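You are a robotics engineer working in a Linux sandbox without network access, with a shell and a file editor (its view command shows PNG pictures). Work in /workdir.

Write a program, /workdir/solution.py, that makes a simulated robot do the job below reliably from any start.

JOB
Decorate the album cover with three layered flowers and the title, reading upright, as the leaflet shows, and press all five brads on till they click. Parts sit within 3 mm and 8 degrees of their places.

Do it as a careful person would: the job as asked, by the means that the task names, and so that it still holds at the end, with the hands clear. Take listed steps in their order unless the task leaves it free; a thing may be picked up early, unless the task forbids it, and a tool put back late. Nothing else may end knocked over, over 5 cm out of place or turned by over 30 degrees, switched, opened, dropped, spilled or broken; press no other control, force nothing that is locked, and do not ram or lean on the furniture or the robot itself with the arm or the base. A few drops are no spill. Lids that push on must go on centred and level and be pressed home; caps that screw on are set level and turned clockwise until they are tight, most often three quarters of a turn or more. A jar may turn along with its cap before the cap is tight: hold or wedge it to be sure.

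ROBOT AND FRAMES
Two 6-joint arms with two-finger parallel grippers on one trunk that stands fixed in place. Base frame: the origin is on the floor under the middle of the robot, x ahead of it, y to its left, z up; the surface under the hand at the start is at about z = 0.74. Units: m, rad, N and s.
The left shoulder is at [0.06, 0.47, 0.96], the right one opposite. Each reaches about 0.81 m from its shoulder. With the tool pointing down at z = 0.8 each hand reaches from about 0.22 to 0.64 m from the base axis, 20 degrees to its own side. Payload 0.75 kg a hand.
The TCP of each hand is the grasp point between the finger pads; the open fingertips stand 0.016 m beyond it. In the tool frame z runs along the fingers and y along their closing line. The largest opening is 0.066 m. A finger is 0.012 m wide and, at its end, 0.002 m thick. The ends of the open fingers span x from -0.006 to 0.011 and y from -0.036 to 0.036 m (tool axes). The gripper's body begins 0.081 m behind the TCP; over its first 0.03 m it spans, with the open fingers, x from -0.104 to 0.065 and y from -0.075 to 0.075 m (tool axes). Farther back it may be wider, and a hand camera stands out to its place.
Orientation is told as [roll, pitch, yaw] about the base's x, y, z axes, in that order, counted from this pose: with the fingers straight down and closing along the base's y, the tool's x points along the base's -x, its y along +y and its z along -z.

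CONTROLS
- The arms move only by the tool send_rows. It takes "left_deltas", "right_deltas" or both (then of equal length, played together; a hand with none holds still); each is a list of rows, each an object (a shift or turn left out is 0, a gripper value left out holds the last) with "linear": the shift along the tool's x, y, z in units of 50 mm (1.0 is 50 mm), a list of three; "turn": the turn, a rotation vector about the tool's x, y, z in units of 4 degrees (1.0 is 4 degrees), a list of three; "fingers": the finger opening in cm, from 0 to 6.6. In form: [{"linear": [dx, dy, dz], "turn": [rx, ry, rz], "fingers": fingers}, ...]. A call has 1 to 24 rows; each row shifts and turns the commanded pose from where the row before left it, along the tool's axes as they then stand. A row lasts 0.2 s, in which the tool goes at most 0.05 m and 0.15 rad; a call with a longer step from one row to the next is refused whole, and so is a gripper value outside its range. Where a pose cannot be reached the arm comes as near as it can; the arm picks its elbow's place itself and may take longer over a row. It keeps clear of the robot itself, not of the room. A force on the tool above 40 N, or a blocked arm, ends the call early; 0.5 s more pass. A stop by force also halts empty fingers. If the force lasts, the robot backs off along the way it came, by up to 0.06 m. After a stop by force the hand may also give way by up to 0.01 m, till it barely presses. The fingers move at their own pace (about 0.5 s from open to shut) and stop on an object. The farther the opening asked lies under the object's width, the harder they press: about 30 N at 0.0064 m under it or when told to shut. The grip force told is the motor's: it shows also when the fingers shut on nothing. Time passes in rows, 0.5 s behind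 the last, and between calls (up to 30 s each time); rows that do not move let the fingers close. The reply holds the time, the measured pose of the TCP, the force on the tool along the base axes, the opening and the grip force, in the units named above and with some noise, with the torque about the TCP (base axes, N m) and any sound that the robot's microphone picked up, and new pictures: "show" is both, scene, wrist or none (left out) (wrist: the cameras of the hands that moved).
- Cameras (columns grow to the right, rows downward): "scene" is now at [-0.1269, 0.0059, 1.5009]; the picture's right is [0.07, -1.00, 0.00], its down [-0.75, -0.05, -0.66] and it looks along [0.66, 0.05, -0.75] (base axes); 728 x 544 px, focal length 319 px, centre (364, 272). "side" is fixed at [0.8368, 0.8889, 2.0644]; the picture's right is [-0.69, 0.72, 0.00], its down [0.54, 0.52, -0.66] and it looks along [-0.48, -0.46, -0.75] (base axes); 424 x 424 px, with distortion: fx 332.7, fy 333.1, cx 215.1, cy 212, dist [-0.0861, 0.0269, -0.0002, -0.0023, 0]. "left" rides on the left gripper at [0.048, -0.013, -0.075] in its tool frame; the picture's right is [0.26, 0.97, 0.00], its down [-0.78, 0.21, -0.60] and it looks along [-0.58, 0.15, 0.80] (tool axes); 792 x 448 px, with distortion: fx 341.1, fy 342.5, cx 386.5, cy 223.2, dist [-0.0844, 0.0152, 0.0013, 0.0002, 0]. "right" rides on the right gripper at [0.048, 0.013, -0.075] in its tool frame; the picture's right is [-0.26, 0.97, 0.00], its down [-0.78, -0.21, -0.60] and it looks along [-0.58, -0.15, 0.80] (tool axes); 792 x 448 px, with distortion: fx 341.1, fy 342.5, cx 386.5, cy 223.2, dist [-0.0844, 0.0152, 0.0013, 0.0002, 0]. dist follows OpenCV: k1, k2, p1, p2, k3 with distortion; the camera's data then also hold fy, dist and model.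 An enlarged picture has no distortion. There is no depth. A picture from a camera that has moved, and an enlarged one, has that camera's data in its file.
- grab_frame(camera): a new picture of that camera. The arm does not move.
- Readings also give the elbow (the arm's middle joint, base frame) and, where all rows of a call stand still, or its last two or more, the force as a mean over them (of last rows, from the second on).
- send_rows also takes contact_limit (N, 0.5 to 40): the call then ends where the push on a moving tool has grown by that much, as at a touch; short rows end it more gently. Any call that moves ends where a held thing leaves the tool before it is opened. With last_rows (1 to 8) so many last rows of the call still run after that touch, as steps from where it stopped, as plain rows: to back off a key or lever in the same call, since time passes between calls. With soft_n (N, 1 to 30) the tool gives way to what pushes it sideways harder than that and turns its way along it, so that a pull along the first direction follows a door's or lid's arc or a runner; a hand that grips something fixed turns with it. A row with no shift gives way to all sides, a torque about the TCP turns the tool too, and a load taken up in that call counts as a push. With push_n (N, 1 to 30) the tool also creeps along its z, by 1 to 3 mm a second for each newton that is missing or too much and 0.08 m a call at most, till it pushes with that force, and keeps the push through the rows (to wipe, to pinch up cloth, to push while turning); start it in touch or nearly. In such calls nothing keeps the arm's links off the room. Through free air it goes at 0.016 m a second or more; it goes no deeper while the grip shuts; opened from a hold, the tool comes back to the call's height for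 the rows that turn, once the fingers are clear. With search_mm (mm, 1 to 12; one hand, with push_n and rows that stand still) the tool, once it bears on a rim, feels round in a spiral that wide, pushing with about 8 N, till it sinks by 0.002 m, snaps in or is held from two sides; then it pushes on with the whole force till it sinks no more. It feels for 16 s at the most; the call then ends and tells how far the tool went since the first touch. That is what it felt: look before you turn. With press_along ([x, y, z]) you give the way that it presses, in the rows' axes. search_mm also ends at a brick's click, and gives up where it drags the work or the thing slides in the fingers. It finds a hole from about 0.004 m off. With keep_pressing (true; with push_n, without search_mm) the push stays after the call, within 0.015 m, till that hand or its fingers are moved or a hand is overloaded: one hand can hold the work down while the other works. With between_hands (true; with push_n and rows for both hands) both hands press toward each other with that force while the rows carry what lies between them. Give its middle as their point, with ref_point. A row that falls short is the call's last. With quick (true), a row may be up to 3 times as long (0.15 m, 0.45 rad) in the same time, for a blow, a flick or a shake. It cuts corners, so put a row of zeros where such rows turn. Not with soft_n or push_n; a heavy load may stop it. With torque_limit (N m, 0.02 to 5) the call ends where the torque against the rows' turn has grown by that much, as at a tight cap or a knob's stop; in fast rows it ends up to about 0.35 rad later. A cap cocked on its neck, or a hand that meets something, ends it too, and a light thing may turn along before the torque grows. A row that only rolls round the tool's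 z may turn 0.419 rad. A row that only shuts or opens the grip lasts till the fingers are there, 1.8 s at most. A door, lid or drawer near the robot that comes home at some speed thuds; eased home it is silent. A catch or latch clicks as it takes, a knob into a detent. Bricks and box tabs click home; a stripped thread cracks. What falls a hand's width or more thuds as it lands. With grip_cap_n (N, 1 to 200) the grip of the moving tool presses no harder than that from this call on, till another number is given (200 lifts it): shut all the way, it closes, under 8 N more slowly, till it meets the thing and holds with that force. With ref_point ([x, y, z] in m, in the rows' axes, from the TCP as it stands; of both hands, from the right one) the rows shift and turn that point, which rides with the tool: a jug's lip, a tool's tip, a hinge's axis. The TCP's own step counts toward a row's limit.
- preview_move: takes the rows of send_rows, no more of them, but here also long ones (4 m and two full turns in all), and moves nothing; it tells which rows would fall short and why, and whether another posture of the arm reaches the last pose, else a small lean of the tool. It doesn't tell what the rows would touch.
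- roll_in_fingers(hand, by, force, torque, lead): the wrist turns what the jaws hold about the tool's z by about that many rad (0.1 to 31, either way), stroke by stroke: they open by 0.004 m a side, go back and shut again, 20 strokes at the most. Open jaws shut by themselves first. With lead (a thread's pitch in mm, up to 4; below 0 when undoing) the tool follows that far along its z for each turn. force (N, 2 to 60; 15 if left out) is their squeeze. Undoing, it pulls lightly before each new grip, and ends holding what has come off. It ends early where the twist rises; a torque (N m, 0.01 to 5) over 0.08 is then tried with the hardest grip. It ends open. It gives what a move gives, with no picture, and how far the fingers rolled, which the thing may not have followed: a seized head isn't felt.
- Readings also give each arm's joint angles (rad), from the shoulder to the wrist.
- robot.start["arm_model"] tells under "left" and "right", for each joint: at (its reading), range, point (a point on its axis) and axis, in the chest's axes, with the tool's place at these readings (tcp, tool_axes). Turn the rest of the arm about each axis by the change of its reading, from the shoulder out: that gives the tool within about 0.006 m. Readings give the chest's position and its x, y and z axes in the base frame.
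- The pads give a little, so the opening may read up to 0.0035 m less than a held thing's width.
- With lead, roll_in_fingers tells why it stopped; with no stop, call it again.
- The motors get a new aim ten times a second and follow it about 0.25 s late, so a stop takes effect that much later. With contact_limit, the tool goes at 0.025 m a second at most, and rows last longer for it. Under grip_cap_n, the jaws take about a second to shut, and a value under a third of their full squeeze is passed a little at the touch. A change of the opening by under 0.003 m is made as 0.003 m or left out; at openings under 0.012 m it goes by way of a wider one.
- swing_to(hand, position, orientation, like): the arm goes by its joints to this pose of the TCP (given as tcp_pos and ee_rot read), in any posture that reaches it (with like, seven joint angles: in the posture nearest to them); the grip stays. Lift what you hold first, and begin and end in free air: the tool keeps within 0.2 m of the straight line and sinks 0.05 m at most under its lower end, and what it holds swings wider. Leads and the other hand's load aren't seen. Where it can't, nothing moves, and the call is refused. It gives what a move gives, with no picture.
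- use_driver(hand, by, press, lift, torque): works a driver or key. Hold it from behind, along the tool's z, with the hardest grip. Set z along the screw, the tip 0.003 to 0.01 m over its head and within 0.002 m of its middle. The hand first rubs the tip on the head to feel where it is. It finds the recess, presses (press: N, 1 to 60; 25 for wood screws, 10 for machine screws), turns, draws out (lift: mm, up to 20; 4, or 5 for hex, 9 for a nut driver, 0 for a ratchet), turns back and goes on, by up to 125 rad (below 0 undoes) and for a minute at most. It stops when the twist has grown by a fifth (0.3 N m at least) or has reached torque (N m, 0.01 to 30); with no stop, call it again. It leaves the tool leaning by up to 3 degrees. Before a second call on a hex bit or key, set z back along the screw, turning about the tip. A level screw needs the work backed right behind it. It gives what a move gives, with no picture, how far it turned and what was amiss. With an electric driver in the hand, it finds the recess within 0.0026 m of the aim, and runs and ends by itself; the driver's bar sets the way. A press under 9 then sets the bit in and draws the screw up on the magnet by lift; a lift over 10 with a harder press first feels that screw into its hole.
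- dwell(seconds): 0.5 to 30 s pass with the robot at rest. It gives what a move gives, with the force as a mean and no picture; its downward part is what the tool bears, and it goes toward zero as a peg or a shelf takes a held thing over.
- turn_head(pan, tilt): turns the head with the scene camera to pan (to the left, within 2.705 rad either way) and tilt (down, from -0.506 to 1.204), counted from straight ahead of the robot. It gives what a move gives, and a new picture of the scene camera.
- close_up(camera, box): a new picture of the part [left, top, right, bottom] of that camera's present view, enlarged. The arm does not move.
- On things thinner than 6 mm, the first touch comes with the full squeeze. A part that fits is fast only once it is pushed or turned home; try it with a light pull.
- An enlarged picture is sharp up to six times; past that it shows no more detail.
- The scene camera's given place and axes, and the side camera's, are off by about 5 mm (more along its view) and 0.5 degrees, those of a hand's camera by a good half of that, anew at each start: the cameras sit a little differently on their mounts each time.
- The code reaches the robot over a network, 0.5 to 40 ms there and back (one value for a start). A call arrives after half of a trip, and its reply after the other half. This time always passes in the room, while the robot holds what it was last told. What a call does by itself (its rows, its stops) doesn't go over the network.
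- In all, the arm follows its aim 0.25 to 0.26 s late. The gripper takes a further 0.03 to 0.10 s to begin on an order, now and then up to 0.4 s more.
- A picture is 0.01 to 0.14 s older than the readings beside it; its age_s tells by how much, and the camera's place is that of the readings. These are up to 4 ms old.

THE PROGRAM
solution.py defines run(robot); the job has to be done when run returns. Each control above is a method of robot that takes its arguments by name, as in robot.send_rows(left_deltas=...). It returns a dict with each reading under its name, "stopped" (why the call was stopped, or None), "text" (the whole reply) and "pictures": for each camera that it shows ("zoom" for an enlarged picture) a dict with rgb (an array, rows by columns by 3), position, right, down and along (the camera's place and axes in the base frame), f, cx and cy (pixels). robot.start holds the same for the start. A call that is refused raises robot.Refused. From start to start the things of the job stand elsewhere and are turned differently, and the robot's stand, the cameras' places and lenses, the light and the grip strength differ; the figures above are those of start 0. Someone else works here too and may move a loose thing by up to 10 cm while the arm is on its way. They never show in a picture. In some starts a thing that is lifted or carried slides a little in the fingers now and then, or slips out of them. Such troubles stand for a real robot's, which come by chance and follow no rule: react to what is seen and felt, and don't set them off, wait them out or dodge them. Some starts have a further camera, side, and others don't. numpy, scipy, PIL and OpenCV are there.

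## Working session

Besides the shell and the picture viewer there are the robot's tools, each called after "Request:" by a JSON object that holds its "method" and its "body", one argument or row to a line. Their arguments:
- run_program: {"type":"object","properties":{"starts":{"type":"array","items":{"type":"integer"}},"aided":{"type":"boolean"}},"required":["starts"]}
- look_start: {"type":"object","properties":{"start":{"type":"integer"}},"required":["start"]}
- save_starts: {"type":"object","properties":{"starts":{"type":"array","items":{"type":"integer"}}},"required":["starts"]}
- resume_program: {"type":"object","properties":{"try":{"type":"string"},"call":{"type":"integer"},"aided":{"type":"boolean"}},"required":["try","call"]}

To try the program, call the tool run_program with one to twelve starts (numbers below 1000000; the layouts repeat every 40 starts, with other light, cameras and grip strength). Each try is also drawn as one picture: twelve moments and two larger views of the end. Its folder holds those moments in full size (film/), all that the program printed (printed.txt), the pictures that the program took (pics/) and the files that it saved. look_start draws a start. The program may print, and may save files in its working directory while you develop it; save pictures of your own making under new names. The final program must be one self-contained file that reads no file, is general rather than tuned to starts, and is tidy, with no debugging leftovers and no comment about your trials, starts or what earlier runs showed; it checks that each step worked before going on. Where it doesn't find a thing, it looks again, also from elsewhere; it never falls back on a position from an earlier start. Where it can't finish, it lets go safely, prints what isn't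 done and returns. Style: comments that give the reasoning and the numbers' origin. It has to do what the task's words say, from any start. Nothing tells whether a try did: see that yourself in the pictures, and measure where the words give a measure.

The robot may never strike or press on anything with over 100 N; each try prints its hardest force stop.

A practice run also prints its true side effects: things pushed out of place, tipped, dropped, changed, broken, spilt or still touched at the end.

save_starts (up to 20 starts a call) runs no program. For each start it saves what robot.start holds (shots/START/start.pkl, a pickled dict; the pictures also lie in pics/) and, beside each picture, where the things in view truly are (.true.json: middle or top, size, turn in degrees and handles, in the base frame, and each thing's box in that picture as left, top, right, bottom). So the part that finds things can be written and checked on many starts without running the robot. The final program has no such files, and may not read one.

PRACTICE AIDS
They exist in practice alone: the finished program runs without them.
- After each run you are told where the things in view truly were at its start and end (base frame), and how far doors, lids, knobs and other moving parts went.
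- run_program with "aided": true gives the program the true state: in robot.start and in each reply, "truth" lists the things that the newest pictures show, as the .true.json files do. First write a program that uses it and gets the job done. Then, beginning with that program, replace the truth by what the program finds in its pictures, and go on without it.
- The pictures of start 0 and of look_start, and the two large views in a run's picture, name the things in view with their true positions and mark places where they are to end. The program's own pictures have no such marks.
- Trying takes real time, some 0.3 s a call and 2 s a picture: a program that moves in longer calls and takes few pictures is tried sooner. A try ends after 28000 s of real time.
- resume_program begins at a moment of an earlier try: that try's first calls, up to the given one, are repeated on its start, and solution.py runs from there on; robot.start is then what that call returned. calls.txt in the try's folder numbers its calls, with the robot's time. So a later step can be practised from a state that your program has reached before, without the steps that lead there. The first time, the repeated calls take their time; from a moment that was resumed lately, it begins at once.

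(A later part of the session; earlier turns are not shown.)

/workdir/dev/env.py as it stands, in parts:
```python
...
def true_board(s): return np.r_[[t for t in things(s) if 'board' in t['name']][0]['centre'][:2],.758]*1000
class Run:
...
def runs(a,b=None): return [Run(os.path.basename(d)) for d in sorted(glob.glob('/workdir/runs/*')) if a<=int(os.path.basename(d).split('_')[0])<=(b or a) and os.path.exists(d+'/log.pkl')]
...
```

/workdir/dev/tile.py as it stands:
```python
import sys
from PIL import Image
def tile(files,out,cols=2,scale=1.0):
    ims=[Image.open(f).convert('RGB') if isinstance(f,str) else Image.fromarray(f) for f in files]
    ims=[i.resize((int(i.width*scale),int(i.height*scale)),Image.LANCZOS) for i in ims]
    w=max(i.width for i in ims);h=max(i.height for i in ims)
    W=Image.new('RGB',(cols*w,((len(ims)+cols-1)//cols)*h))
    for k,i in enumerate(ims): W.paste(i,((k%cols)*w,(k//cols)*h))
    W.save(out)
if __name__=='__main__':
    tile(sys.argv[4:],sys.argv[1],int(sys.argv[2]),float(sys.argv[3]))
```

```bash
cd /workdir; python dev/tl.py 017_start62 | grep -v " look \| brad q" | cut -c1-260 | head -60
```

```text
9 SURVEY [('large yellow rosette', [-100.2, 265.1, 14.5, 0.2]), ('large red rosette', [-10.0, 265.3, 14.5, 0.2]), ('large white rosette', [80.8, 265.7, 14.5, -0.7]), ('medium orange rosette', [-10.1, 175.3, 14.5, -0.0]), ('medium pink rosette', [79.7, 175.1, 1
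14 toe  hand right toe[-4.7  2.9 22.  -0. ] quality 0.80
20 touch  hand right miss -4.01 force [-3.0, -0.3, 9.2]
29 toe  hand left toe[-3.7 -3.5 18.6 -0. ] quality 0.98
35 touch  hand left miss -0.09 force [-1.9, 1.2, 11.0]
37 MOVE large yellow rosette 13.5 left [-99.7 265.3   9. ] (-162, 27) [-69.4 302.6   1.2] (-102, 27)
39 found  pic 13 pose[-100.2  265.2   14.5   -0.5] quality 0.82 lean 0.00 free z14.9 q0.82 TRUE[-100.  265.   14.] 0.0 t0
45 gripped  pic 14 pose[-99.8 264.5  14.5   0.2] quality 0.82 free z14.8 q0.83 before[-100.1  265.8    9.9   17.6] toe[-97.9 265.1   9.1  17.9] take[-99.6 265.3   9.   17.5] width 48.70 TRUE[-100.  264.   14.] 0.0 t0
55 found  pic 15 pose[-70.3 300.4   2.5  59.7] quality 0.88 lean 0.00 free z3.2 q0.88 TRUE[-70. 300.   2.] 60.0 t0
55 MOVE large yellow rosette 9.7 left [-72.4 298.6   1.2] (42, 36) [87.6 46.   4.2] (-18, 36)
58 found  pic 16 pose[-70.2 300.4   2.5  59.1] quality 0.87 lean 0.00 free z2.5 q0.87 TRUE[-70. 300.   2.] 60.0 t0
63 gripped  pic 17 pose[-70.6 300.7   3.   59.1] quality 0.88 free z2.7 q0.87 before[ -71.9  298.     1.2 -139.2] toe[ -72.   299.6    1.7 -139. ] take[ -72.3  298.6    1.2 -138.9] width 48.70 TRUE[-71. 301.   2.] 59.0 t0
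67 held  pic 18 pose[90.9 41.8 53.2  0.1] quality 0.89 free z53.2 q0.89 change [-0.2  0.1  0.1  0.1] width 48.70 off[ 0.7 -3.3 47.7] TRUE[91. 42. 52.] 0.0 t1
69 held  pic 19 pose[89.5 45.8 28.5  0.2] quality 0.87 free z28.5 q0.87 change [ 0.  -0.   0.   0.1] width 48.70 off[-0.8  0.7 23. ] TRUE[89. 46. 28.] 0.0 t1
79 sunk  above[90.8 44.6 28.6  0.2] pose[88.9 45.2 18.3  0.1] tip 24.50 off[-1.3  0.1 12.8]
80 held  pic 20 pose[89.5 45.6 18.2 -0. ] quality 0.78 free z18.2 q0.77 change [-0.  -0.1  0.1 -0.1] width 48.70 off[-0.8  0.5 12.7] TRUE[89. 46. 17.] 0.0 t1
85 found  pic 21 pose[89.8 45.1  5.5  0.7] quality 0.69 lean 0.00 free z5.8 q0.68 TRUE[89. 45.  5.] 0.0 t0
85 MOVE large red rosette 28.5 left [-10.  265.3   9. ] (-54, 33) [-120.3 -117.3    1.2] (-84, 33)
89 found  pic 22 pose[-10.1 265.3  14.5   0.4] quality 0.83 lean 0.00 free z14.5 q0.83 TRUE[-10. 265.  14.] 0.0 t0
95 gripped  pic 23 pose[ -9.5 265.5  14.9   1. ] quality 0.82 free z15.3 q0.81 before[-10.1 264.7   9.6 126.8] toe[ -9.2 265.3  10.  126.7] take[-10.1 265.3   9.  126.4] width 49.00 TRUE[-10. 265.  15.] 1.0 t0
105 found  pic 24 pose[-121.7 -118.1    2.5  -29.9] quality 0.83 lean 0.00 free z2.3 q0.83 TRUE[-122. -118.    2.] -30.0 t0
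105 MOVE large red rosette 22.3 right [-124.7 -118.7    1.2] (12, 48) [ 92.9 -57.   18.2] (42, 48)
109 found  pic 25 pose[-121.5 -117.9    2.5  -30.1] quality 0.83 lean 0.00 free z2.2 q0.82 TRUE[-122. -118.    2.] -30.0 t0
115 gripped  pic 26 pose[-122.4 -118.5    2.5  -32.5] quality 0.18 free z1.0 q0.22 before[-125.1 -119.     1.2 -168.3] toe[-124.2 -118.7    1.  -168.1] take[-124.4 -118.5    1.2 -168.1] width 0.80 TRUE[-101. -112.    2.] -13.0 t0
115 trouble  text the fingers have missed the large red rosette
126 SURVEY [('large yellow rosette', [90.2, 45.1, 5.5, -0.0]), ('large red rosette', [-101.1, -112.4, 2.5, -14.7]), ('large white rosette', [81.0, 265.8, 14.5, -0.5]), ('medium orange rosette', [-9.8, 175.3, 14.5, -0.8]), ('medium pink rosette', [80.0, 175.2, 
126 MOVE large red rosette 24.5 right [-103.3 -110.9    1.2] (-33, 24) [-120.8 -302.6    1.2] (72, 24)
128 found  pic 33 pose[-100.6 -112.4    2.5  -14.4] quality 0.85 lean 0.00 free z2.5 q0.85 TRUE[-101. -112.    2.] -15.0 t0
132 gripped  pic 34 pose[ -98.4 -110.9    2.8  -17. ] quality 0.26 free z3.0 q0.61 before[-102.9 -110.7    1.4  147.6] toe[-101.7 -109.3    1.6  147.7] take[-102.8 -110.9    1.2  147.6] width 0.00 TRUE[ -97. -110.    2.] -10.0 t0
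132 trouble  text the fingers have missed the large red rosette
143 SURVEY [('large yellow rosette', [90.2, 45.1, 5.5, -0.0]), ('large red rosette', [-97.8, -110.3, 2.5, -6.7]), ('large white rosette', [81.0, 265.8, 14.5, -0.4]), ('medium orange rosette', [-9.9, 175.3, 14.5, -0.2]), ('medium pink rosette', [80.0, 175.2, 14
143 MOVE large red rosette 24.2 right [-100.2 -109.1    1.2] (-25, 27) [-120.8 -302.6    1.2] (72, 27)
145 found  pic 41 pose[ -97.4 -110.3    2.5   -8.8] quality 0.86 lean 0.00 free z2.8 q0.86 TRUE[ -98. -110.    2.] -9.0 t0
150 gripped  pic 42 pose[ -97.  -109.8    3.1   -9.5] quality 0.82 free z3.1 q0.82 before[ -99.7 -108.8    1.1  153.1] toe[ -99.7 -109.2    1.7  153. ] take[ -99.8 -109.     1.2  153.2] width 48.70 TRUE[ -97. -110.    3.] -10.0 t1
153   TEXT stopped in row 3 (right hand): the held thing left the tool; the commanded pose is now the measured one
153 trouble  text the right arm did not get through (stopped in row 3 (right hand): the held thing left the tool; the commanded pose is now the measured one)
172 SURVEY [('large yellow rosette', [90.2, 45.1, 5.5, -0.0]), ('large red rosette', [-98.9, -109.1, 2.5, 84.9]), ('large white rosette', [81.0, 265.8, 14.5, -0.6]), ('medium orange rosette', [-9.8, 175.4, 14.5, -0.7]), ('medium pink rosette', [80.0, 175.2, 14
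172 MOVE large red rosette 24.5 right [-101.6 -108.8    1.2] (-5, 18) [-122.7 -300.     1.2] (0, 18)
174 found  pic 49 pose[ -98.4 -109.     2.5   83.1] quality 0.82 lean 0.00 free z2.9 q0.82 TRUE[ -99. -109.    2.] -7.0 t0
178 gripped  pic 50 pose[ -97.2 -105.9    2.6   84.8] quality 0.64 free z2.8 q0.66 before[-101.5 -109.2    1.6  173.1] toe[-101.2 -110.1    1.6  172.9] take[-101.1 -108.7    1.2  173.1] width 0.00 TRUE[ -97. -106.    2.] -5.0 t0
178 trouble  text the fingers have missed the large red rosette
189 SURVEY [('large yellow rosette', [90.2, 45.1, 5.5, -0.0]), ('large red rosette', [-97.5, -106.0, 2.5, 86.8]), ('large white rosette', [81.0, 265.8, 14.5, -0.4]), ('medium orange rosette', [-9.9, 175.3, 14.5, -0.3]), ('medium pink rosette', [80.0, 175.2, 14
189 MOVE large red rosette 24.4 right [-100.2 -105.9    1.2] (-3, 18) [-122.7 -300.     1.2] (0, 18)
191 found  pic 57 pose[ -97.  -106.1    2.5   85.5] quality 0.80 lean 0.00 free z2.5 q0.80 TRUE[ -97. -106.    2.] -5.0 t0
195 gripped  pic 58 pose[ -97.3 -105.8    3.    84.9] quality 0.60 free z3.0 q0.60 before[ -99.2 -105.5    1.7  175.3] toe[ -98.9 -105.2    2.2  175.2] take[ -99.8 -105.9    1.2  175.5] width 0.30 TRUE[ -97. -106.    2.] -5.0 t0
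195 trouble  text the fingers have missed the large red rosette
206 SURVEY [('large yellow rosette', [90.2, 45.1, 5.5, -0.0]), ('large red rosette', [-97.5, -106.0, 2.5, 86.1]), ('large white rosette', [81.0, 265.8, 14.5, -0.4]), ('medium orange rosette', [-10.0, 175.3, 14.5, -0.1]), ('medium pink rosette', [80.0, 175.2, 1
206 MOVE large red rosette 24.3 right [-100.2 -105.8    1.2] (-4, 18) [-122.7 -300.     1.2] (0, 18)
208 found  pic 65 pose[ -97.  -106.     2.5   85.6] quality 0.81 lean 0.00 free z2.8 q0.81 TRUE[ -97. -106.    2.] -5.0 t0
212   TEXT stopped in row 1 (right hand): the held thing left the tool; the commanded pose is now the measured one
212 trouble  text the right arm did not get through (stopped in row 1 (right hand): the held thing left the tool; the commanded pose is now the measured one)
223 SURVEY [('large yellow rosette', [90.2, 45.1, 5.5, -0.0]), ('large red rosette', [-96.5, -103.8, 2.5, 79.5]), ('large white rosette', [81.0, 265.7, 14.5, -0.5]), ('medium orange rosette', [-9.9, 175.3, 14.5, -0.6]), ('medium pink rosette', [80.0, 175.2, 14
223 MOVE large red rosette 24.6 right [ -99.2 -103.3    1.2] (-10, 18) [-122.7 -300.     1.2] (0, 18)
225 found  pic 73 pose[ -96.  -103.8    2.5   86.4] quality 0.82 lean 0.00 free z2.5 q0.82 TRUE[ -96. -104.    2.] -4.0 t0
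231 gripped  pic 74 pose[ -96.2 -102.9    2.5   85.5] quality 0.65 free z3.0 q0.67 before[ -98.6 -103.7    1.8  176.7] toe[ -99.7 -103.6    1.5  177. ] take[ -98.7 -103.6    1.2  176.4] width 0.00 TRUE[ -96. -103.    2.] -4.0 t0
231 trouble  text the fingers have missed the large red rosette
242 SURVEY [('large yellow rosette', [90.2, 45.1, 5.5, -0.0]), ('large red rosette', [-96.4, -103.1, 2.5, 87.0]), ('large white rosette', [81.0, 265.7, 14.5, -0.5]), ('medium orange rosette', [-9.9, 175.3, 14.5, -0.8]), ('medium pink rosette', [80.0, 175.2, 14
242 MOVE large red rosette 24.4 right [ -99.2 -103.     1.2] (-3, 18) [-122.7 -300.     1.2] (0, 18)
244 found  pic 81 pose[ -95.9 -103.     2.5   85.9] quality 0.81 lean 0.00 free z2.3 q0.80 TRUE[ -96. -103.    2.] -4.0 t0
248 gripped  pic 82 pose[ -96.4 -100.9    3.2   85.6] quality 0.65 free z3.3 q0.65 before[ -98.4 -103.7    1.2  175.9] toe[ -97.8 -102.5    1.9  176.1] take[ -98.6 -102.9    1.2  175.9] width 0.00 TRUE[ -96. -101.    2.] -4.0 t0
```

```bash
cd /workdir; python - <<'E'
import sys; sys.path.insert(0,'dev')
from env import *
for r in runs(16,17):
    print(r.start, [(d['hand'][0],d['toe'][:3,3].round(1).tolist(),round(d['quality'],2)) for d in r['toe']], [(round(d['miss'],1),d['force'][2]) for d in r['touch']])
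E
python dev/tl.py 017_start54 | grep -v " look \| brad q" | cut -c1-230 | awk '/MOVE small white/{p=1} /MOVE small yellow/{p=0} p'; python dev/tl.py 017_start54 | grep inspected | cut -c1-200
```

```text
0 [('r', [-1.2, 2.9, 15.4], np.float64(0.98)), ('l', [0.1, 1.2, 19.4], np.float64(0.86))] [(np.float64(0.0), 13.8), (np.float64(-0.2), 10.3)]
21 [('r', [-6.2, -1.1, 18.3], np.float64(0.97)), ('l', [-6.6, -0.1, 17.7], np.float64(0.95))] [(np.float64(-0.1), 10.5), (np.float64(0.0), 11.6)]
22 [('r', [2.1, 1.3, 16.1], np.float64(0.98)), ('l', [-0.6, -0.2, 15.5], np.float64(0.95))] [(np.float64(0.1), 10.7), (np.float64(0.0), 9.6)]
28 [('r', [-4.0, 1.3, 13.3], np.float64(0.96)), ('l', [-4.4, -2.0, 14.4], np.float64(0.77))] [(np.float64(0.0), 12.7), (np.float64(3.0), 11.9)]
33 [('r', [-5.1, 1.8, 17.2], np.float64(0.88)), ('l', [-2.2, 0.3, 17.9], np.float64(0.96))] [(np.float64(-0.0), 8.9), (np.float64(0.2), 12.3)]
35 [('r', [-3.9, 1.4, 17.9], np.float64(0.98)), ('l', [-0.2, -1.4, 10.2], np.float64(0.96))] [(np.float64(-0.0), 10.3), (np.float64(-0.2), 10.9)]
38 [('r', [-2.6, -2.6, 18.6], np.float64(0.94)), ('l', [1.5, -0.7, 12.9], np.float64(0.87))] [(np.float64(0.4), 13.0), (np.float64(-0.0), 8.9)]
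13 [('r', [-2.4, -1.2, 14.1], np.float64(0.95)), ('l', [-3.2, -0.7, 12.7], np.float64(0.95))] [(np.float64(-0.0), 12.4), (np.float64(-0.1), 7.3)]
42 [('r', [-3.1, 1.3, 15.8], np.float64(0.93)), ('l', [-4.0, -2.0, 16.0], np.float64(0.97))] [(np.float64(0.4), 8.4), (np.float64(0.1), 11.4)]
43 [('r', [2.0, -2.6, 11.2], np.float64(0.95)), ('l', [-1.0, -0.9, 17.6], np.float64(0.9))] [(np.float64(0.2), 10.4), (np.float64(0.3), 10.2)]
45 [('r', [-0.6, 1.7, 15.2], np.float64(0.94)), ('l', [-4.2, -1.6, 14.1], np.float64(0.94))] [(np.float64(0.4), 8.8), (np.float64(0.4), 8.4)]
46 [('r', [-1.3, -2.4, 13.4], np.float64(0.97)), ('l', [1.4, 1.8, 13.0], np.float64(0.9))] [(np.float64(0.3), 8.0), (np.float64(0.0), 11.1)]
47 [('r', [-1.7, -0.6, 14.6], np.float64(0.97)), ('l', [-1.4, 1.2, 17.5], np.float64(0.96))] [(np.float64(-0.1), 12.5), (np.float64(0.1), 8.0)]
54 [('r', [-1.1, 0.4, 15.0], np.float64(0.94)), ('l', [-5.8, 0.8, 12.6], np.float64(0.96))] [(np.float64(-0.0), 10.7), (np.float64(-0.1), 11.2)]
61 [('r', [-3.1, 1.0, 18.8], np.float64(0.98)), ('l', [-1.0, -0.9, 17.9], np.float64(0.91))] [(np.float64(-0.0), 11.8), (np.float64(-0.2), 10.9)]
62 [('r', [-4.7, 2.9, 22.0], np.float64(0.8)), ('l', [-3.7, -3.5, 18.6], np.float64(0.98))] [(np.float64(-4.0), 9.2), (np.float64(-0.1), 11.0)]
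64 [('r', [-1.8, 2.8, 13.6], np.float64(0.96)), ('l', [2.0, 2.7, 13.9], np.float64(0.95))] [(np.float64(0.2), 8.6), (np.float64(-0.0), 10.3)]
68 [('r', [-5.3, 0.4, 15.5], np.float64(0.91)), ('l', [0.5, 0.2, 14.8], np.float64(0.97))] [(np.float64(-0.0), 10.6), (np.float64(0.1), 11.2)]
70 [('r', [2.0, 2.6, 7.6], np.float64(0.98)), ('l', [-3.9, 1.2, 21.3], np.float64(0.97))] [(np.float64(0.1), 10.4), (np.float64(0.2), 10.6)]
238 MOVE small white rosette 3.6 right [  80.1 -251.1   10. ] (89, 27) [90.3 42.4 14.2] (90, 27)
240 found  pic 55 pose[  80.2 -250.    14.5    0.1] quality 0.95 lean 0.00 free z15.0 q0.96 TRUE[  80. -250.   14.] 0.0 t0
244 gripped  pic 56 pose[  80.6 -249.8   14.5    0.9] quality 0.96 free z15.1 q0.96 before[  79.7 -251.1    9.9  -89.7] toe[  80.6 -251.3    9.9  -89.7] take[  80.2 -251.1   10.   -89.9] width 26.00 TRUE[  80. -250.   14.] 0.0 t0
248 held  pic 57 pose[93.  47.3 55.6 -0.4] quality 0.95 free z55.6 q0.95 change [ 0.1 -0.   0.9 -0.4] width 26.00 off[ 2.7  2.2 40.1] TRUE[93. 47. 55.] -1.0 t0
250 held  pic 58 pose[91.9 44.8 32.6  0.2] quality 0.95 free z32.6 q0.95 change [ 0.   0.  -0.1  0.2] width 26.00 off[ 1.7 -0.3 17.1] TRUE[92. 44. 32.] -1.0 t0
252 sunk  above[92.  46.  29.5  0.1] pose[89.6 44.2 19.3  0.2] tip 24.50 off[-0.6 -0.9  3.8]
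253 held  pic 59 pose[89.9 44.6 19.2  0.2] quality 0.95 free z19.2 q0.94 change [0.1 0.  0.1 0.1] width 26.00 off[-0.4 -0.5  3.7] TRUE[90. 44. 18.] -1.0 t1
257 found  pic 60 pose[90.8 45.4 15.5 28. ] quality 0.92 lean 0.00 free z15.5 q0.92 TRUE[91. 45. 14.] -32.0 t0
257 MOVE small white rosette 3.4 right [90.4 42.7 14.2] (82, 24) [88.7 42.9 14.2] (54, 24)
259 found  pic 61 pose[90.7 45.3 15.5 28.6] quality 0.88 lean 0.00 free z15.8 q0.88 TRUE[91. 45. 14.] -32.0 t0
263 gripped  pic 62 pose[91.  45.5 17.6 15.9] quality 0.89 free z16.3 q0.90 before[ 90.5  42.   14.6 -97.6] toe[ 90.4  42.9  16.7 -97.6] take[ 90.4  42.7  14.2 -97.4] width 26.00 TRUE[91. 45. 15.] -45.0 t1
269 found  pic 63 pose[90.7 44.6 15.5 -0.8] quality 0.89 lean 0.00 free z15.5 q0.89 TRUE[91. 44. 14.] -61.0 t0
578 inspected  pic 121 pose[90.2 44.8  5.5 -0.5] quality 0.64 TRUE[90. 44.  5.] 0.0 t0
578 inspected  pic 121 pose[90.1 44.7 10.5 -2.6] quality 0.61 TRUE[90. 44. 10.] 0.0 t0
578 inspected  pic 121 pose[90.3 44.7 15.5 -0.1] quality 0.71 TRUE[90. 44. 14.] -60.0 t0
580 inspected  pic 122 pose[ 95.2 -55.6   5.5  -0.3] quality 0.69 TRUE[ 95. -56.   5.] -1.0 t0
580 inspected  pic 122 pose[ 95.3 -55.5  10.5  -0.5] quality 0.65 TRUE[ 95. -56.  10.] -1.0 t0
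580 inspected  pic 122 pose[ 95.7 -55.7  15.5  -0.7] quality 0.62 TRUE[ 95. -56.  14.] -1.0 t0
582 inspected  pic 123 pose[-15.   57.4   5.5   0.1] quality 0.63 TRUE[-15.  57.   5.] 0.0 t0
582 inspected  pic 123 pose[-14.8  57.4  10.5   0.1] quality 0.63 TRUE[-15.  57.  10.] 0.0 t0
582 inspected  pic 123 pose[-15.1  57.4  15.5  -0.2] quality 0.67 TRUE[-15.  57.  14.] 0.0 t0
```

```bash
cd /workdir; python - <<'E'
import sys; sys.path.insert(0,'dev')
from env import *
r=Run('017_start43'); last=None
for d in r['call']:
    t=d['reply'].get('truth')
    if t:
        c=[e for e in t if 'cover' in e['name']]
        if c:
            s=(np.round(np.array(c[0].get('centre',c[0].get('top')))*1000).tolist(),c[0].get('yaw'),c[0].get('tilt'))
            if s!=last: print(d['call'],s); last=s
print([ (d['call'],d['text']) for d in r['trouble']])
E
```

```text
1 ([515.0, -70.0, 757.0], -90.0, 0)
13 ([555.0, -70.0, 769.0], -90.0, 0)
15 ([515.0, -70.0, 757.0], -90.0, 0)
24 ([555.0, -70.0, 769.0], -90.0, 0)
25 ([515.0, -70.0, 757.0], -90.0, 0)
27 ([555.0, -70.0, 769.0], -90.0, 0)
29 ([515.0, -70.0, 757.0], -90.0, 0)
65 ([555.0, -70.0, 769.0], -90.0, 0)
76 ([556.0, -69.0, 769.0], -90.0, 0)
83 ([515.0, -70.0, 757.0], -90.0, 0)
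113 ([556.0, -69.0, 769.0], -90.0, 0)
123 ([555.0, -70.0, 769.0], -90.0, 0)
125 ([556.0, -70.0, 769.0], -90.0, 0)
145 ([515.0, -70.0, 757.0], -90.0, 0)
196 ([555.0, -70.0, 769.0], -90.0, 0)
206 ([556.0, -69.0, 769.0], -90.0, 0)
222 ([515.0, -70.0, 757.0], -90.0, 0)
240 ([556.0, -69.0, 769.0], -90.0, 0)
252 ([555.0, -70.0, 769.0], -90.0, 0)
254 ([556.0, -70.0, 769.0], -90.0, 0)
261 ([515.0, -70.0, 757.0], -90.0, 0)
286 ([556.0, -70.0, 769.0], -90.0, 0)
311 ([515.0, -70.0, 757.0], -90.0, 0)
320 ([556.0, -70.0, 769.0], -90.0, 0)
325 ([555.0, -70.0, 769.0], -90.0, 0)
363 ([556.0, -70.0, 769.0], -90.0, 0)
364 ([554.0, -70.0, 770.0], -90.0, 1)
365 ([555.0, -70.0, 769.0], -90.0, 0)
370 ([515.0, -70.0, 757.0], -90.0, 0)
428 ([555.0, -70.0, 769.0], -90.0, 0)
503 ([515.0, -70.0, 757.0], -90.0, 0)
598 ([554.0, -70.0, 769.0], -90.0, 0)
604 ([515.0, -70.0, 757.0], -90.0, 0)
606 ([554.0, -70.0, 769.0], -90.0, 0)
616 ([555.0, -70.0, 769.0], -90.0, 0)
629 ([556.0, -70.0, 772.0], -89.0, 1)
631 ([555.0, -70.0, 772.0], -89.0, 1)
634 ([555.0, -70.0, 772.0], -90.0, 1)
646 ([515.0, -70.0, 757.0], -90.0, 0)
[(344, 'the right arm did not get through (stopped in row 3 (right hand): the held thing left the tool; the commanded pose is now the measured one)')]
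```

```bash
cd /workdir; python dev/tl.py 017_start43 596 660 -f | grep -v " brad q" | cut -c1-220;  python dev/tl.py 017_start43 335 372 -f | grep -v " brad q\| look " | cut -c1-220; cat src/c_view.py | sed -n 1,30p
```

```text
596 sink 4 [ -7.2 -78.4  27.2] step [  0 -11   0   0   0   0] miss [ 0 -8  5  0 -3  0] lag [  0 -45 -13   0   4   0] w 0.0
597 line 2 [ -5.7 -76.7  52.1] step [  0 -36  -7  13  37 -26] miss [ 0 -8  2 -1 -7  5] lag [  0 -44 -19   3  11  -9] w 0.0
600 travel 29 [81.9 37.4 55.4] step [-204  303 -520  974 -223 3805] miss [  0 -11   3   4  -8  -9] lag [ -3   5 -32  -2   9  13] w 65.9
601 look  hand right index 131 jump [-0.2 -0.4 -0.3]
601 inspected  pic 131 pose[90.1 45.7  5.5  0.5] quality 0.66 TRUE[90. 45.  5.] 0.0 t0
601 inspected  pic 131 pose[90.2 45.4 10.5  0.1] quality 0.57 TRUE[90. 45. 10.] 0.0 t0
601 inspected  pic 131 pose[90.  45.1 15.5 -0.7] quality 0.72 TRUE[90. 45. 14.] -1.0 t0
602 travel 4 [ 94.9 -54.9  49.9] step [-109 -132  228  -91    6   52] miss [-2 -4  2  8  2 -9] lag [ -1 -51  -5 -11   4  13] w 65.9
603 look  hand right index 132 jump [0.3 0.  0.4]
603 inspected  pic 132 pose[ 94.5 -55.4   5.5  -0.1] quality 0.70 TRUE[ 94. -56.   5.] 0.0 t0
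603 inspected  pic 132 pose[ 94.3 -55.3  10.5   5.1] quality 0.68 TRUE[ 94. -56.  10.] 5.0 t0
603 inspected  pic 132 pose[ 95.4 -55.4  15.5  -6. ] quality 0.65 TRUE[ 95. -56.  14.] -4.0 t0
604 travel 5 [-16.4  57.1  49.3] step [241 -59 123  22 -57 -37] miss [ -1  -9  13   7  -3 -13] lag [  4 -45 -14  -5   2   9] w 65.9
605 look  hand right index 133 jump [ 0.1 -0.   0.2]
605 inspected  pic 133 pose[-15.2  58.5   5.5  -0.1] quality 0.66 TRUE[-16.  58.   5.] 0.0 t0
605 inspected  pic 133 pose[-15.2  58.   10.5  -0.2] quality 0.70 TRUE[-16.  58.  10.] 0.0 t0
605 inspected  pic 133 pose[-15.2  57.7  15.5  -0.3] quality 0.67 TRUE[-16.  57.  14.] 0.0 t0
605 MOVE medium pink rosette 4.1 right [ 93.7 -57.3   9.2] (59, 36) [ 93.5 -57.1   9.2] (54, 36)
606 travel 5 [ 90.7 -58.9  45.8] step [-262   22    2  137  -76 -130] miss [ 0 -5 13 -4  0 -2] lag [ -3  -1 -14   6  -2  -2] w 53.8
607 look  hand right index 134 jump [ 0.1  0.4 -0.4]
607 found  pic 134 pose[ 94.3 -55.2  10.5   5.1] quality 0.72 lean 0.00 free z10.0 q0.72 TRUE[ 94. -56.  10.] 5.0 t0
608 line 2 [ 90.9 -58.3  22.3] step [  0  42   2  37 -47 -43] miss [ -1  -4  10   7   0 -15] lag [  0  -1 -11  -5  -2  11] w 46.8
609 settle 1 [ 92.4 -57.8  22.6] step [  0   0   0   6 -10   2] miss [-1  2 -1  3  3 -5] lag [  1 -31  -9  -1  -5   9] w 46.8
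610 line 4 [ 93.6 -57.9  13.1] step [  2  25 -11  -1 -11   0] miss [-1 -4  3  3 -3 -9] lag [  4  -1 -23  -6   1   7] w 46.8
611 settle 1 [ 91.6 -58.5   9. ] step [  3   0  15   5 -23   0] miss [ -2  -2   5  11   3 -19] lag [  5 -28  -6  -9  -5  18] w 46.8
612 settle 1 [ 92.  -58.    8.7] step [  4   0   0  -9 -11  17] miss [-1  0  0 -2  4 -2] lag [  4 -29 -12  -5  -7  12] w 46.8
613 settle 1 [ 92.5 -58.    9. ] step [ 0  0  0  4 -4 -1] miss [ 0 -1  1 -3  1  0] lag [  1 -28 -12   2  -6   5] w 46.8
614 look  hand right index 135 jump [0.5 0.2 0.4]
614 gripped  pic 135 pose[ 94.9 -55.9  12.1   6.2] quality 0.67 free z10.5 q0.77 before[  92.5  -58.     9.  -121.3] toe[  94.3  -57.    10.6 -121.3] take[  92.9  -57.6    9.2 -120.9] width 36.70 TRUE[ 95. -56.  10.] 5.0
615 settle 1 [ 93.2 -57.   11.4] step [ 22 -28  58 -48 -90 133] miss [ -3  -1   5  13   0 -15] lag [  6 -52  -5 -16  -3  19] w 36.7
616 settle 1 [ 93.6 -56.4  11.5] step [  9   0   0 -40 -18  45] miss [-2 -3  4  5  2 -8] lag [  5 -26 -14 -12  -5  16] w 36.7
618 sink 4 [ 95.2 -53.7  21.1] step [ 0 -9  0  0  0  0] miss [  0  -5   1  11   1 -14] lag [  0 -47 -10 -12   0  14] w 46.8
619 line 2 [ 95.1 -53.6  50.2] step [  0 -50  -1 -44  44  51] miss [ 0 -5  4  4 -2 -2] lag [  0 -48 -18  -7   6   6] w 46.8
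620 look  hand right index 136 jump [-0.5 -0.3 -0. ]
620 found  pic 136 pose[ 94.3 -55.2  10.5  -1.7] quality 0.70 lean 0.00 free z9.8 q0.70 TRUE[ 94. -55.  10.] -2.0 t0
620 MOVE small yellow rosette 3.6 right [ 93.3 -56.9  14.2] (48, 33) [ 93.5 -57.1  14.2] (54, 33)
621 travel 3 [ 93.5 -56.1  49.8] step [  15   25  -83 -178  112  255] miss [-1 -3  1 10 -2 -7] lag [  4  -3 -21 -13   7  11] w 43.7
622 look  hand right index 137 jump [-0.  -0.3 -0.2]
622 found  pic 137 pose[ 94.6 -55.4  15.5 -11.3] quality 0.65 lean 0.00 free z14.3 q0.65 TRUE[ 94. -55.  14.] -11.0 t0
623 line 2 [ 90.6 -57.8  25.4] step [ 19  23  31 -81 -76 150] miss [ 0  0  9  3 -4 -8] lag [ 3 -5 -9 -6  1 12] w 34.7
624 settle 1 [ 92.3 -57.4  26.2] step [  0   0   0   0 -11   5] miss [ 0 -1  4  3 -3 -2] lag [  0 -28 -13  -3   1   6] w 34.7
625 line 4 [ 92.7 -56.9  17.8] step [  0  23 -12   1  -4  -4] miss [ 0 -3  2  1 -1 -9] lag [  0  -2 -21   1  -1   5] w 34.7
626 settle 1 [ 91.  -58.1  12.5] step [  1   0  17   2 -27   5] miss [ 0 -1  8  7 -4 -4] lag [  2 -28  -8  -5   1   8] w 34.7
627 settle 1 [ 92.  -57.3  13.5] step [ 1  0 -4 -6 -5  3] miss [ 0  0  3  2 -2 -3] lag [  3 -29 -24  -8   0   8] w 34.7
628 look  hand right index 138 jump [0.2 0.2 0.3]
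628 gripped  pic 138 pose[ 95.1 -55.5  18.  -12.4] quality 0.53 free z14.7 q0.65 before[  92.   -57.3   13.5 -137.5] toe[  94.   -56.2   16.  -137.6] take[  92.6  -57.2   14.2 -137.3] width 25.70 TRUE[ 95. -55.  15.] -11
629 settle 1 [ 96.8 -55.1  20.8] step [ -46   26  -55  240   88 -418] miss [ -1  -5   7   7  -6 -11] lag [ -2   0 -27  -5  11   7] w 25.7
630 settle 1 [ 96.4 -55.9  19.8] step [  6   0   9 -30  -5  34] miss [-2 -3 -1  9 -5 -8] lag [  6 -25  -2 -14   5  15] w 25.7
631 settle 1 [ 95.1 -55.1  20.3] step [ -1  15 -28 -18  43  17] miss [ 2 -7 -1 -6 -1  8] lag [ -2   4 -21  -1  10   1] w 25.7
632 settle 1 [ 95.  -55.5  19.7] step [  0   0  17  10 -20 -12] miss [ -2  -4  -2  12   3 -15] lag [  1 -21   0 -13  -1  15] w 25.7
633 settle 1 [ 94.8 -55.7  19.8] step [  3   0  12  -8 -16  11] miss [ 0 -8  8  8 -9 -9] lag [  5 -16  -9 -18  10  21] w 25.7
634 settle 1 [ 95.1 -55.3  19.9] step [ -2  19 -34 -16  44  17] miss [ 0 -5 -2 -3  2  2] lag [ -2   8 -21 -10   9  12] w 25.7
635 settle 1 [ 95.  -55.1  18.8] step [  1   0  15   6 -18  -6] miss [ 0  0 -9  2  7 -1] lag [  3 -20   5  -8  -4   7] w 26.1
636 settle 1 [ 94.9 -55.1  18.5] step [  7   0   0 -41   0  40] miss [ 0 -2  0  4 -4  3] lag [  4 -18 -11 -16   7  11] w 26.1
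637 settle 1 [ 94.7 -55.1  18.4] step [ -6   0  13  34 -11 -40] miss [ 3 -3 -2 -7  0  6] lag [ -4 -16   2  -1   2   0] w 26.1
639 sink 4 [ 95.9 -55.4  25.6] step [ 0 -9  0  0  0  0] miss [ -1  -4   5   9  -4 -11] lag [  1 -49 -15 -10   5  11] w 35.9
640 line 2 [ 96.6 -54.2  52.6] step [  0 -40  -3 -26  38  32] miss [  0  -8   4  12  -5 -13] lag [  0 -46 -24 -15  10  17] w 35.9
641 look  hand right index 139 jump [-0.5 -1.1 -4.3]
641 found  pic 139 pose[ 95.  -54.6  15.5  -1.7] quality 0.66 lean 0.00 free z14.2 q0.65 TRUE[ 95. -54.  19.] -1.0 t1
642 travel 5 [79.6 37.  53.1] step [ 116  221 -437  -45  231   47] miss [  0 -12  11   8  -4  -8] lag [  3   6 -40 -11  13  12] w 65.9
643 look  hand right index 140 jump [-0.5  0.   1.6]
643 inspected  pic 140 pose[90.1 46.   5.5  0.6] quality 0.67 TRUE[90. 45.  7.] 1.0 t1
643 inspected  pic 140 pose[90.1 45.6 10.5 -0.5] quality 0.62 TRUE[90. 45. 12.] 1.0 t1
643 inspected  pic 140 pose[89.9 45.5 15.5 -0.5] quality 0.71 TRUE[90. 45. 16.] -1.0 t1
644 travel 4 [ 95.4 -54.6  50.4] step [-115 -126  225  -73    7   40] miss [ 0 -2 -4  1  6  1] lag [ -3 -53   1  -4   1   3] w 65.9
645 look  hand right index 141 jump [ 0.1 -0.6 -2.7]
645 inspected  pic 141 pose[ 94.7 -54.9   5.5  -1. ] quality 0.67 TRUE[ 95. -55.  10.] -1.0 t1
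645 inspected  pic 141 pose[ 94.7 -54.9  10.5  -1.2] quality 0.67 TRUE[ 95. -55.  14.] -1.0 t1
645 inspected  pic 141 pose[ 95.3 -54.5  15.5  -2.3] quality 0.61 TRUE[ 95. -54.  19.] -1.0 t1
646 travel 5 [-17.8  57.8  50.4] step [244 -69 134   9 -64 -31] miss [  3 -15  22   2 -10  -6] lag [  0 -39 -23   0   8   2] w 65.9
647 look  hand right index 142 jump [0.6 0.5 2. ]
647 inspected  pic 142 pose[-14.9  58.7   5.5  -0.5] quality 0.64 TRUE[-15.  57.   7.] 0.0 t1
647 inspected  pic 142 pose[-15.1  58.3  10.5  -0.1] quality 0.68 TRUE[-15.  58.  11.] 0.0 t1
647 inspected  pic 142 pose[-15.   58.   15.5  -0.4] quality 0.66 TRUE[-15.  57.  16.] 0.0 t1
648 line 3 [-17.7  59.4 105.6] step [  0 -63 -44 -32 101  47] miss [ 0 -9  0  5  3 -7] lag [  1 -45 -22  -8   3  11] w 65.9
335 line 1 [ 93.1 -54.9  27.3] step [ -4  24  16  -7 -43   6] miss [ -2   6 -10   6   8  -5] lag [ -1 -11   8  -9  -9   9] w 37.1
336 line 4 [ 92.  -55.2  14.1] step [  2  15  11 -16 -26  20] miss [-1  6 -8  7  9 -1] lag [  4 -11   5 -10 -10   5] w 33.9
337 settle 1 [ 91.9 -53.4  12.8] step [ 0  0  0  1 -5 -6] miss [ 1  3 -1  1 -2 -2] lag [ -1 -33 -12   1   1  -2] w 33.9
338 settle 1 [ 93.3 -54.2  15.1] step [  4   0   0 -23   6  23] miss [-2  1 -5  5  2  0] lag [  4 -31  -8  -8   5   5] w 33.9
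339 settle 1 [ 93.8 -54.3  16.5] step [ 0  0  0  5  4 -9] miss [ 0 -1 -2 -6 -1  1] lag [  0 -30  -9   6   8  -5] w 33.9
340 settle 1 [ 92.9 -55.3  14.4] step [ -5   0   0  29   0 -22] miss [-1  1 -3  1  3  2] lag [ -2 -32  -8   1   1  -6] w 33.9
341 settle 1 [ 92.4 -53.   15.4] step [ 0  0  0  6 -2 -9] miss [ 1 -2 -1  5 -2 -6] lag [  0 -29  -9  -3   1   2] w 33.9
342 settle 1 [ 92.8 -55.3  14.6] step [  4   0   9 -27  -3  26] miss [ 0  0  0 -7  2 12] lag [  3 -30   0   3  -3  -6] w 33.9
343 gripped  pic 74 pose[ 95.3 -55.   15.8 -22.1] quality 0.79 free z14.4 q0.81 before[ 92.8 -55.3  14.6 178. ] toe[ 92.2 -54.7  14.9 178.1] take[ 92.4 -54.4  14.2 178.5] width 26.10 TRUE[ 95. -55.  14.] -21.0 t0
344   TEXT stopped in row 3 (right hand): the held thing left the tool; the commanded pose is now the measured one
344 settle 1 [ 89.8 -63.1  23.7] step [ -63 -137  269  120 -317 -405] miss [-1 -1  3 -8 -4 10] lag [0 0 0 0 0 0] w 0.0
344 trouble  text the right arm did not get through (stopped in row 3 (right hand): the held thing left the tool; the commanded pose is now the measured one)
346 sink 4 [ 95.  -59.8  45.1] step [ 0 -9  0  0  0  0] miss [  1 -21  -4  -4   2   2] lag [ -1 -31  -4   3  -1  -2] w 10.1
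347 line 1 [ 99.1 -57.2  64.9] step [ 0 -5 -1  4  5 -5] miss [  0 -21  -9   2   5  -8] lag [  0 -32  -4   0  -1   4] w 10.1
348 line 2 [102.7 -54.7 119. ] step [  0 -54 -22  48  71 -55] miss [  0 -24  -6   0  -3  -6] lag [  0 -29 -12   2   7   2] w 10.1
355 SURVEY [('large yellow rosette', [90.2, 45.1, 5.5, -0.0]), ('large red rosette', [95.1, -54.9, 5.5, -0.0]), ('large white rosette', [-14.9, 58.1, 5.5, -0.0]), ('medium orange rosette', [90.2, 45.1, 10.5, -0.0]), ('me
355 MOVE small yellow rosette 4.8 right [ 93.3 -58.5  14.2] (65, 36) [ 93.5 -57.1  14.2] (54, 36)
357 travel 35 [ 95.  -58.3  49.7] step [  332  1257 -1286   549  -165  4693] miss [ -2   3 -12   0   7  -1] lag [  5  -9 -10   2  -8   5] w 42.9
358 found  pic 81 pose[ 95.5 -55.6  15.5   8.5] quality 0.80 lean 0.00 free z14.1 q0.79 TRUE[ 95. -56.  14.] 11.0 t0
359 line 2 [ 92.8 -58.6  25.9] step [  6  17  44  14 -73   3] miss [-1  1  4  3  1  1] lag [ 4 -6 -6 -1 -3  3] w 37.1
360 line 4 [ 95.9 -57.2  18.5] step [  1  21  -5  11 -19 -19] miss [ 1  1 -9 -5  2  5] lag [  1  -6 -12   7  -3  -9] w 33.9
361 settle 1 [ 94.1 -57.6  15.8] step [  0   0  15   8 -12 -10] miss [-1  0 -5  5  8 -9] lag [  0 -30   4  -3 -10   5] w 33.9
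362 settle 1 [ 94.3 -58.7  14.6] step [  5   0   0 -26  -6  29] miss [-2  0  1  6  1 -4] lag [  5 -29 -11 -10  -5  11] w 33.9
363 gripped  pic 82 pose[ 95.8 -55.2  16.8  10.4] quality 0.78 free z14.5 q0.83 before[  94.3  -58.7   14.6 -117.8] toe[  94.1  -57.7   15.9 -117.9] take[  94.2  -58.    14.2 -117.5] width 26.10 TRUE[ 96. -55.  15.] 9.0 
364 settle 1 [ 91.  -57.6  18.3] step [  33  -62  125  -57 -160  193] miss [ 0  0  2  2 -3 -2] lag [  3 -53  -1  -5   0   6] w 26.1
365 settle 1 [ 93.4 -56.7  17.2] step [  5  16 -33 -51  22  59] miss [ 0 -2  2  2 -4 -4] lag [  3  -3 -21  -6   9   9] w 26.1
367 sink 4 [ 94.9 -54.5  22.8] step [ 0 -9  0  0  0  0] miss [ 1  0 -1  1  3 -1] lag [ -1 -53  -9  -1  -2   1] w 35.9
368 line 2 [ 96.8 -54.6  49.8] step [  0 -45  -3 -33  43  39] miss [-1 -1 -2 -2 -4  2] lag [  1 -52 -17  -1   9   2] w 35.9
369 found  pic 83 pose[ 95.6 -55.   15.5  -2.8] quality 0.80 lean 0.00 free z14.2 q0.80 TRUE[ 96. -55.  14.] -1.0 t0
369 MOVE small teal rosette 4.1 right [ -10.6 -250.7   10. ] (56, 30) [-16.5  55.9  14.2] (54, 30)
370 travel 7 [ -11.3 -250.3   47.5] step [-318 -422  773  330  -40 -704] miss [ 1  0  2  3 -1 -7] lag [ -4 -42   2  -1  -4   3] w 42.9
371 found  pic 84 pose[ -10.1 -250.1   14.5   -0.3] quality 0.96 lean 0.00 free z14.2 q0.96 TRUE[ -10. -250.   14.] 0.0 t0
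372 line 2 [ -12.7 -251.2   25.7] step [  8  46   9  55 -63 -27] miss [-1  1  3 -3  5 -2] lag [  4  -4   1   5 -10  -2] w 33.9


# ---------------------------------------------------------------------------------------------
# Pictures and the map of the board
# ---------------------------------------------------------------------------------------------

# The kit, as measured on it. The board lies on the table and the cover in brackets on the board.
TABLE_HEIGHT = 740.0
BOARD_HALF, BOARD_THICKNESS = np.array([165.0, 345.0]), 18.0
COVER_MIDDLE, COVER_HALF, COVER_TOP = np.array([40.0, 0.0]), 102.5, 3.0
SPINE = 14.0                            # the brown strip along the cover's left edge
COVER_GREEN = np.array([0.50, 0.69, 0.42])      # as multiples of the board's grey
GRID_PITCH, GRID_ORIGIN = 25.42, np.array([0.1, -12.7])
# Built into the board: nine pinned stands for the rosettes and a pair of rests for the title.
STANDS, STAND_TOP, PIN_TOP = np.array(list(itertools.product((80, -10, -100), (265, 175, -250)))), 12.0, 16.0
TITLE_REST, TITLE_REST_TOP = np.array([-115, 0]), 10.0


def told_pose(picture):
    """The camera's pose in the base frame, as the robot believes it to be."""
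    axes = np.array([picture["right"], picture["down"], picture["along"]]).T
    return frame(Rotation.from_matrix(axes).as_matrix(), 1000 * np.array(picture["position"]))


def lattice(middle, half, spacing):
    """Points of a level patch round `middle`; rows run along x and columns along y."""
    counts = np.ceil(np.broadcast_to(half, 2) / spacing - 1e-6)
    x, y = np.meshgrid(*[np.arange(-n, n + 1) * spacing for n in counts], indexing="ij")
    return np.stack([x, y, np.zeros_like(x)], -1) + middle
```

```bash
cd /workdir; cat dev/yw.py; python dev/yw.py 17 17 | cut -c1-200 | head -60
```

```text
# when did placed rosettes turn: python dev/yw.py a b
from env import *
for r in runs(*map(int,sys.argv[1:3])):
    last={}; out=[]; who={d['call']:d['who'][-2:] for d in r['follow']}
    for d in r['call']:
        for t in d['reply'].get('truth') or []:
            if 'rosette' in t['name']:
                p=np.array(t['centre'])*1000-true_board(r.start)
                for k,(n,_) in enumerate(FLOWERS):
                    if norm(p[:2]-n)<4 and p[2]<26:
                        key=t['name'][:5]+str(k+1)
                        if abs(t['yaw']-last.get(key,-90))>=3: out.append(f"{d['call']} {key} {last.get(key,-90)+90}>{t['yaw']+90} z{p[2]:.0f} {who.get(d['call'],'')}")
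                        last[key]=t['yaw']
    print(r.start,*out,sep='\n   ')
13
   298 small3 -2.0>1.0 z15 
42
43
   327 small2 2.0>-18.0 z14 
   343 small2 -18.0>-21.0 z14 
   344 large2 -1.0>5.0 z5 ['carry', 'settle']
   344 mediu2 0.0>20.0 z10 ['carry', 'settle']
   344 small2 -21.0>11.0 z14 ['carry', 'settle']
   363 mediu2 20.0>8.0 z10 
   364 large2 3.0>0.0 z7 ['carry', 'settle']
   364 mediu2 8.0>5.0 z12 ['carry', 'settle']
   364 small2 9.0>-1.0 z18 ['carry', 'settle']
   490 small2 -1.0>-4.0 z14 ['lift', 'sink']
   615 mediu2 5.0>-1.0 z11 ['carry', 'settle']
   615 small2 -4.0>-10.0 z15 ['carry', 'settle']
   629 small2 -11.0>1.0 z19 ['carry', 'settle']
45
46
47
   345 large3 1.0>-5.0 z6 ['lift', 'sink']
   345 mediu3 0.0>-5.0 z13 ['lift', 'sink']
   345 small3 -2.0>-6.0 z17 ['lift', 'sink']
   346 small3 -6.0>-3.0 z14 ['lift', 'line']
   560 large3 -5.0>0.0 z6 ['carry', 'settle']
   560 mediu3 -5.0>0.0 z10 ['carry', 'settle']
   560 small3 -5.0>0.0 z15 ['carry', 'settle']
54
   254 small1 -1.0>-33.0 z15 
   263 small1 -32.0>-45.0 z15 
   264 mediu1 2.0>-1.0 z10 ['carry', 'settle']
   264 small1 -45.0>-60.0 z19 ['carry', 'settle']
61
62
64
   292 small2 0>3.0 z21 ['thread', 'sink']
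68
   206 large2 -1.0>2.0 z6 ['carry', 'travel']
   275 mediu2 0>206.0 z22 ['thread', 'sink']
70
```

```bash
cd /workdir; cat > dev/tr.py <<'E'
# follow log with the truth of things near the toe: python dev/tr.py RUN from to [name filter]
from env import *
r=Run(sys.argv[1]); lo,hi=int(sys.argv[2]),int(sys.argv[3]); flt=sys.argv[4:] or ['rosette','brad','title']
fo={d['call']:d for d in r['follow']}; np.set_printoptions(precision=1)
for d in r['call']:
    c=d['call']
    if lo<=c<=hi:
        f=fo.get(c); rep=d['reply']; hand='left' if 'left_deltas' in d['kw'] else 'right'
        if f: pos=f['pose'][:3,3]
        s=f"{c} {'/'.join(f['who'][-2:]) if f else d['name']} {pos if f else ''} w{rep[hand+'_width']*1000:.1f} F{rep[hand+'_force']} {rep.get('heard') or ''}"
        for t in rep.get('truth') or []:
            if 'centre' in t and any(k in t['name'] for k in flt):
                p=np.array(t['centre'])*1000-true_board(r.start)
                if 'pos' in dir() and norm(p[:2]-pos[:2])<45: s+=f" | {t['name'][:5]} {p.round().astype(int)} {t.get('yaw',0)+90:.0f} t{t.get('tilt')}"
        print(s)
E
python dev/tr.py 017_start43 320 328 small; echo; python dev/tr.py 017_start54 250 257 small; echo; python dev/tr.py 017_start47 336 347 small large; python dev/tl.py 017_start43 300 330 | grep MOVE;  python dev/tl.py 017_start47 320 345 | grep MOVE
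```

```text
320 carry/travel [ 95.3 -54.8  48.3] w26.1 F[-5.8, -3.8, 0.8]  | small [ 96 -54  53] 0 t1
321 send_rows  w26.1 F[-6.1, -3.6, 0.7]  | small [ 97 -53  53] 0 t1
322 thread/line [ 96.7 -54.6  28.9] w26.1 F[-5.4, -2.1, 1.4]  | small [ 98 -54  34] 4 t1
323 send_rows  w26.1 F[-3.1, -0.2, 1.8]  | small [ 98 -54  34] 4 t1
324 thread/settle [ 95.8 -55.6  25.5] w26.1 F[4.4, 2.4, 0.1]  | small [ 97 -55  30] 2 t1
325 thread/sink [ 93.1 -56.3  13.7] w26.1 F[-4.5, -2.3, 2.1]  | small [ 94 -56  18] 2 t2
326 send_rows  w26.1 F[-5.3, -1.4, 2.8]  | small [ 94 -56  18] 2 t2
327 send_rows  w36.3 F[-7.9, -2.9, 3.0]  | small [ 95 -55  14] -18 t0
328 lift/sink [ 96.  -55.1  18. ] w36.3 F[0.3, 0.4, -2.5]  | small [ 95 -55  14] -18 t0

250 send_rows  w26.0 F[1.4, -0.4, 1.6] 
251 thread/settle [92.  44.5 24. ] w26.0 F[4.4, 2.6, 0.0]  | small [92 46 29] -1 t0
252 thread/sink [89.6 42.7 13.8] w26.0 F[-5.7, -3.9, 2.3]  | small [90 44 19] -1 t1
253 send_rows  w26.0 F[-6.7, -2.6, 1.7]  | small [90 44 18] -1 t1
254 send_rows  w36.1 F[-5.3, -2.9, 0.9]  | small [90 45 15] -33 t5
255 lift/sink [92.7 44.4 20.5] w36.1 F[5.1, 3.1, -2.8]  | small [91 45 14] -32 t0
256 lift/line [95.1 46.2 48.6] w36.1 F[-0.2, -0.2, -2.8]  | small [91 45 14] -32 t0
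257 send_rows  w36.1 F[1.4, 2.0, -2.5]  | small [91 45 14] -32 t0

336 send_rows  w26.0 F[-5.5, -4.5, 2.1] 
337 thread/settle [-14.7  58.9  25.7] w26.0 F[5.2, 3.3, 0.4]  | large [-14  57   5] 0 t0 | small [-15  59  30] -1 t1
338 thread/settle [-14.8  58.6  25.2] w26.0 F[-1.6, -2.3, -0.8]  | large [-14  57   5] 0 t0 | small [-15  59  29] -2 t0
339 thread/settle [-14.5  58.6  25.3] w26.0 F[-1.3, -0.7, -0.3]  | large [-14  57   5] 0 t0 | small [-15  59  30] -2 t0
340 thread/settle [-13.5  58.5  25.3] w26.0 F[4.1, 3.4, -0.7]  | large [-14  57   5] 0 t0 | small [-14  59  30] -2 t1
341 thread/sink [-14.2  58.2  19.3] w26.0 F[1.4, 0.6, 2.5]  | large [-14  57   5] 0 t0 | small [-14  59  24] -2 t1
342 thread/sink [-13.9  58.2  18.6] w26.0 F[-4.7, -5.6, 5.4]  | large [-14  58   5] 0 t0 | small [-14  59  23] -2 t0
343 send_rows  w26.0 F[-1.8, -2.9, 1.6]  | large [-14  58   5] 0 t0 | small [-15  58  18] -2 t1
344 send_rows  w36.1 F[-8.7, -5.9, 1.6]  | large [-14  58   6] 1 t3 | small [-14  58  15] -2 t9
345 lift/sink [-14.5  60.1  18. ] w36.4 F[5.2, 4.2, -2.6]  | large [-15  58   6] -5 t4 | small [-15  58  17] -6 t15
346 lift/line [-12.7  62.2  52.2] w36.1 F[-0.4, -0.4, -3.0]  | large [-15  58   5] -5 t0 | small [-15  58  14] -3 t0
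347 send_rows  w36.1 F[2.9, 2.4, -2.6]  | large [-15  58   5] -5 t0 | small [-15  58  14] -3 t0
310 MOVE small yellow rosette 5.7 right [-100.3 -250.5   10. ] (52, 36) [ 93.5 -57.1  14.2] (54, 36)
330 MOVE small yellow rosette 4.9 right [ 92.6 -54.4  14.2] (-2, 33) [ 92.5 -55.7  14.2] (18, 33)
324 MOVE small teal rosette 6.8 right [ -10.2 -250.4   10. ] (92, 36) [-14.9  55.4  14.2] (90, 36)
```

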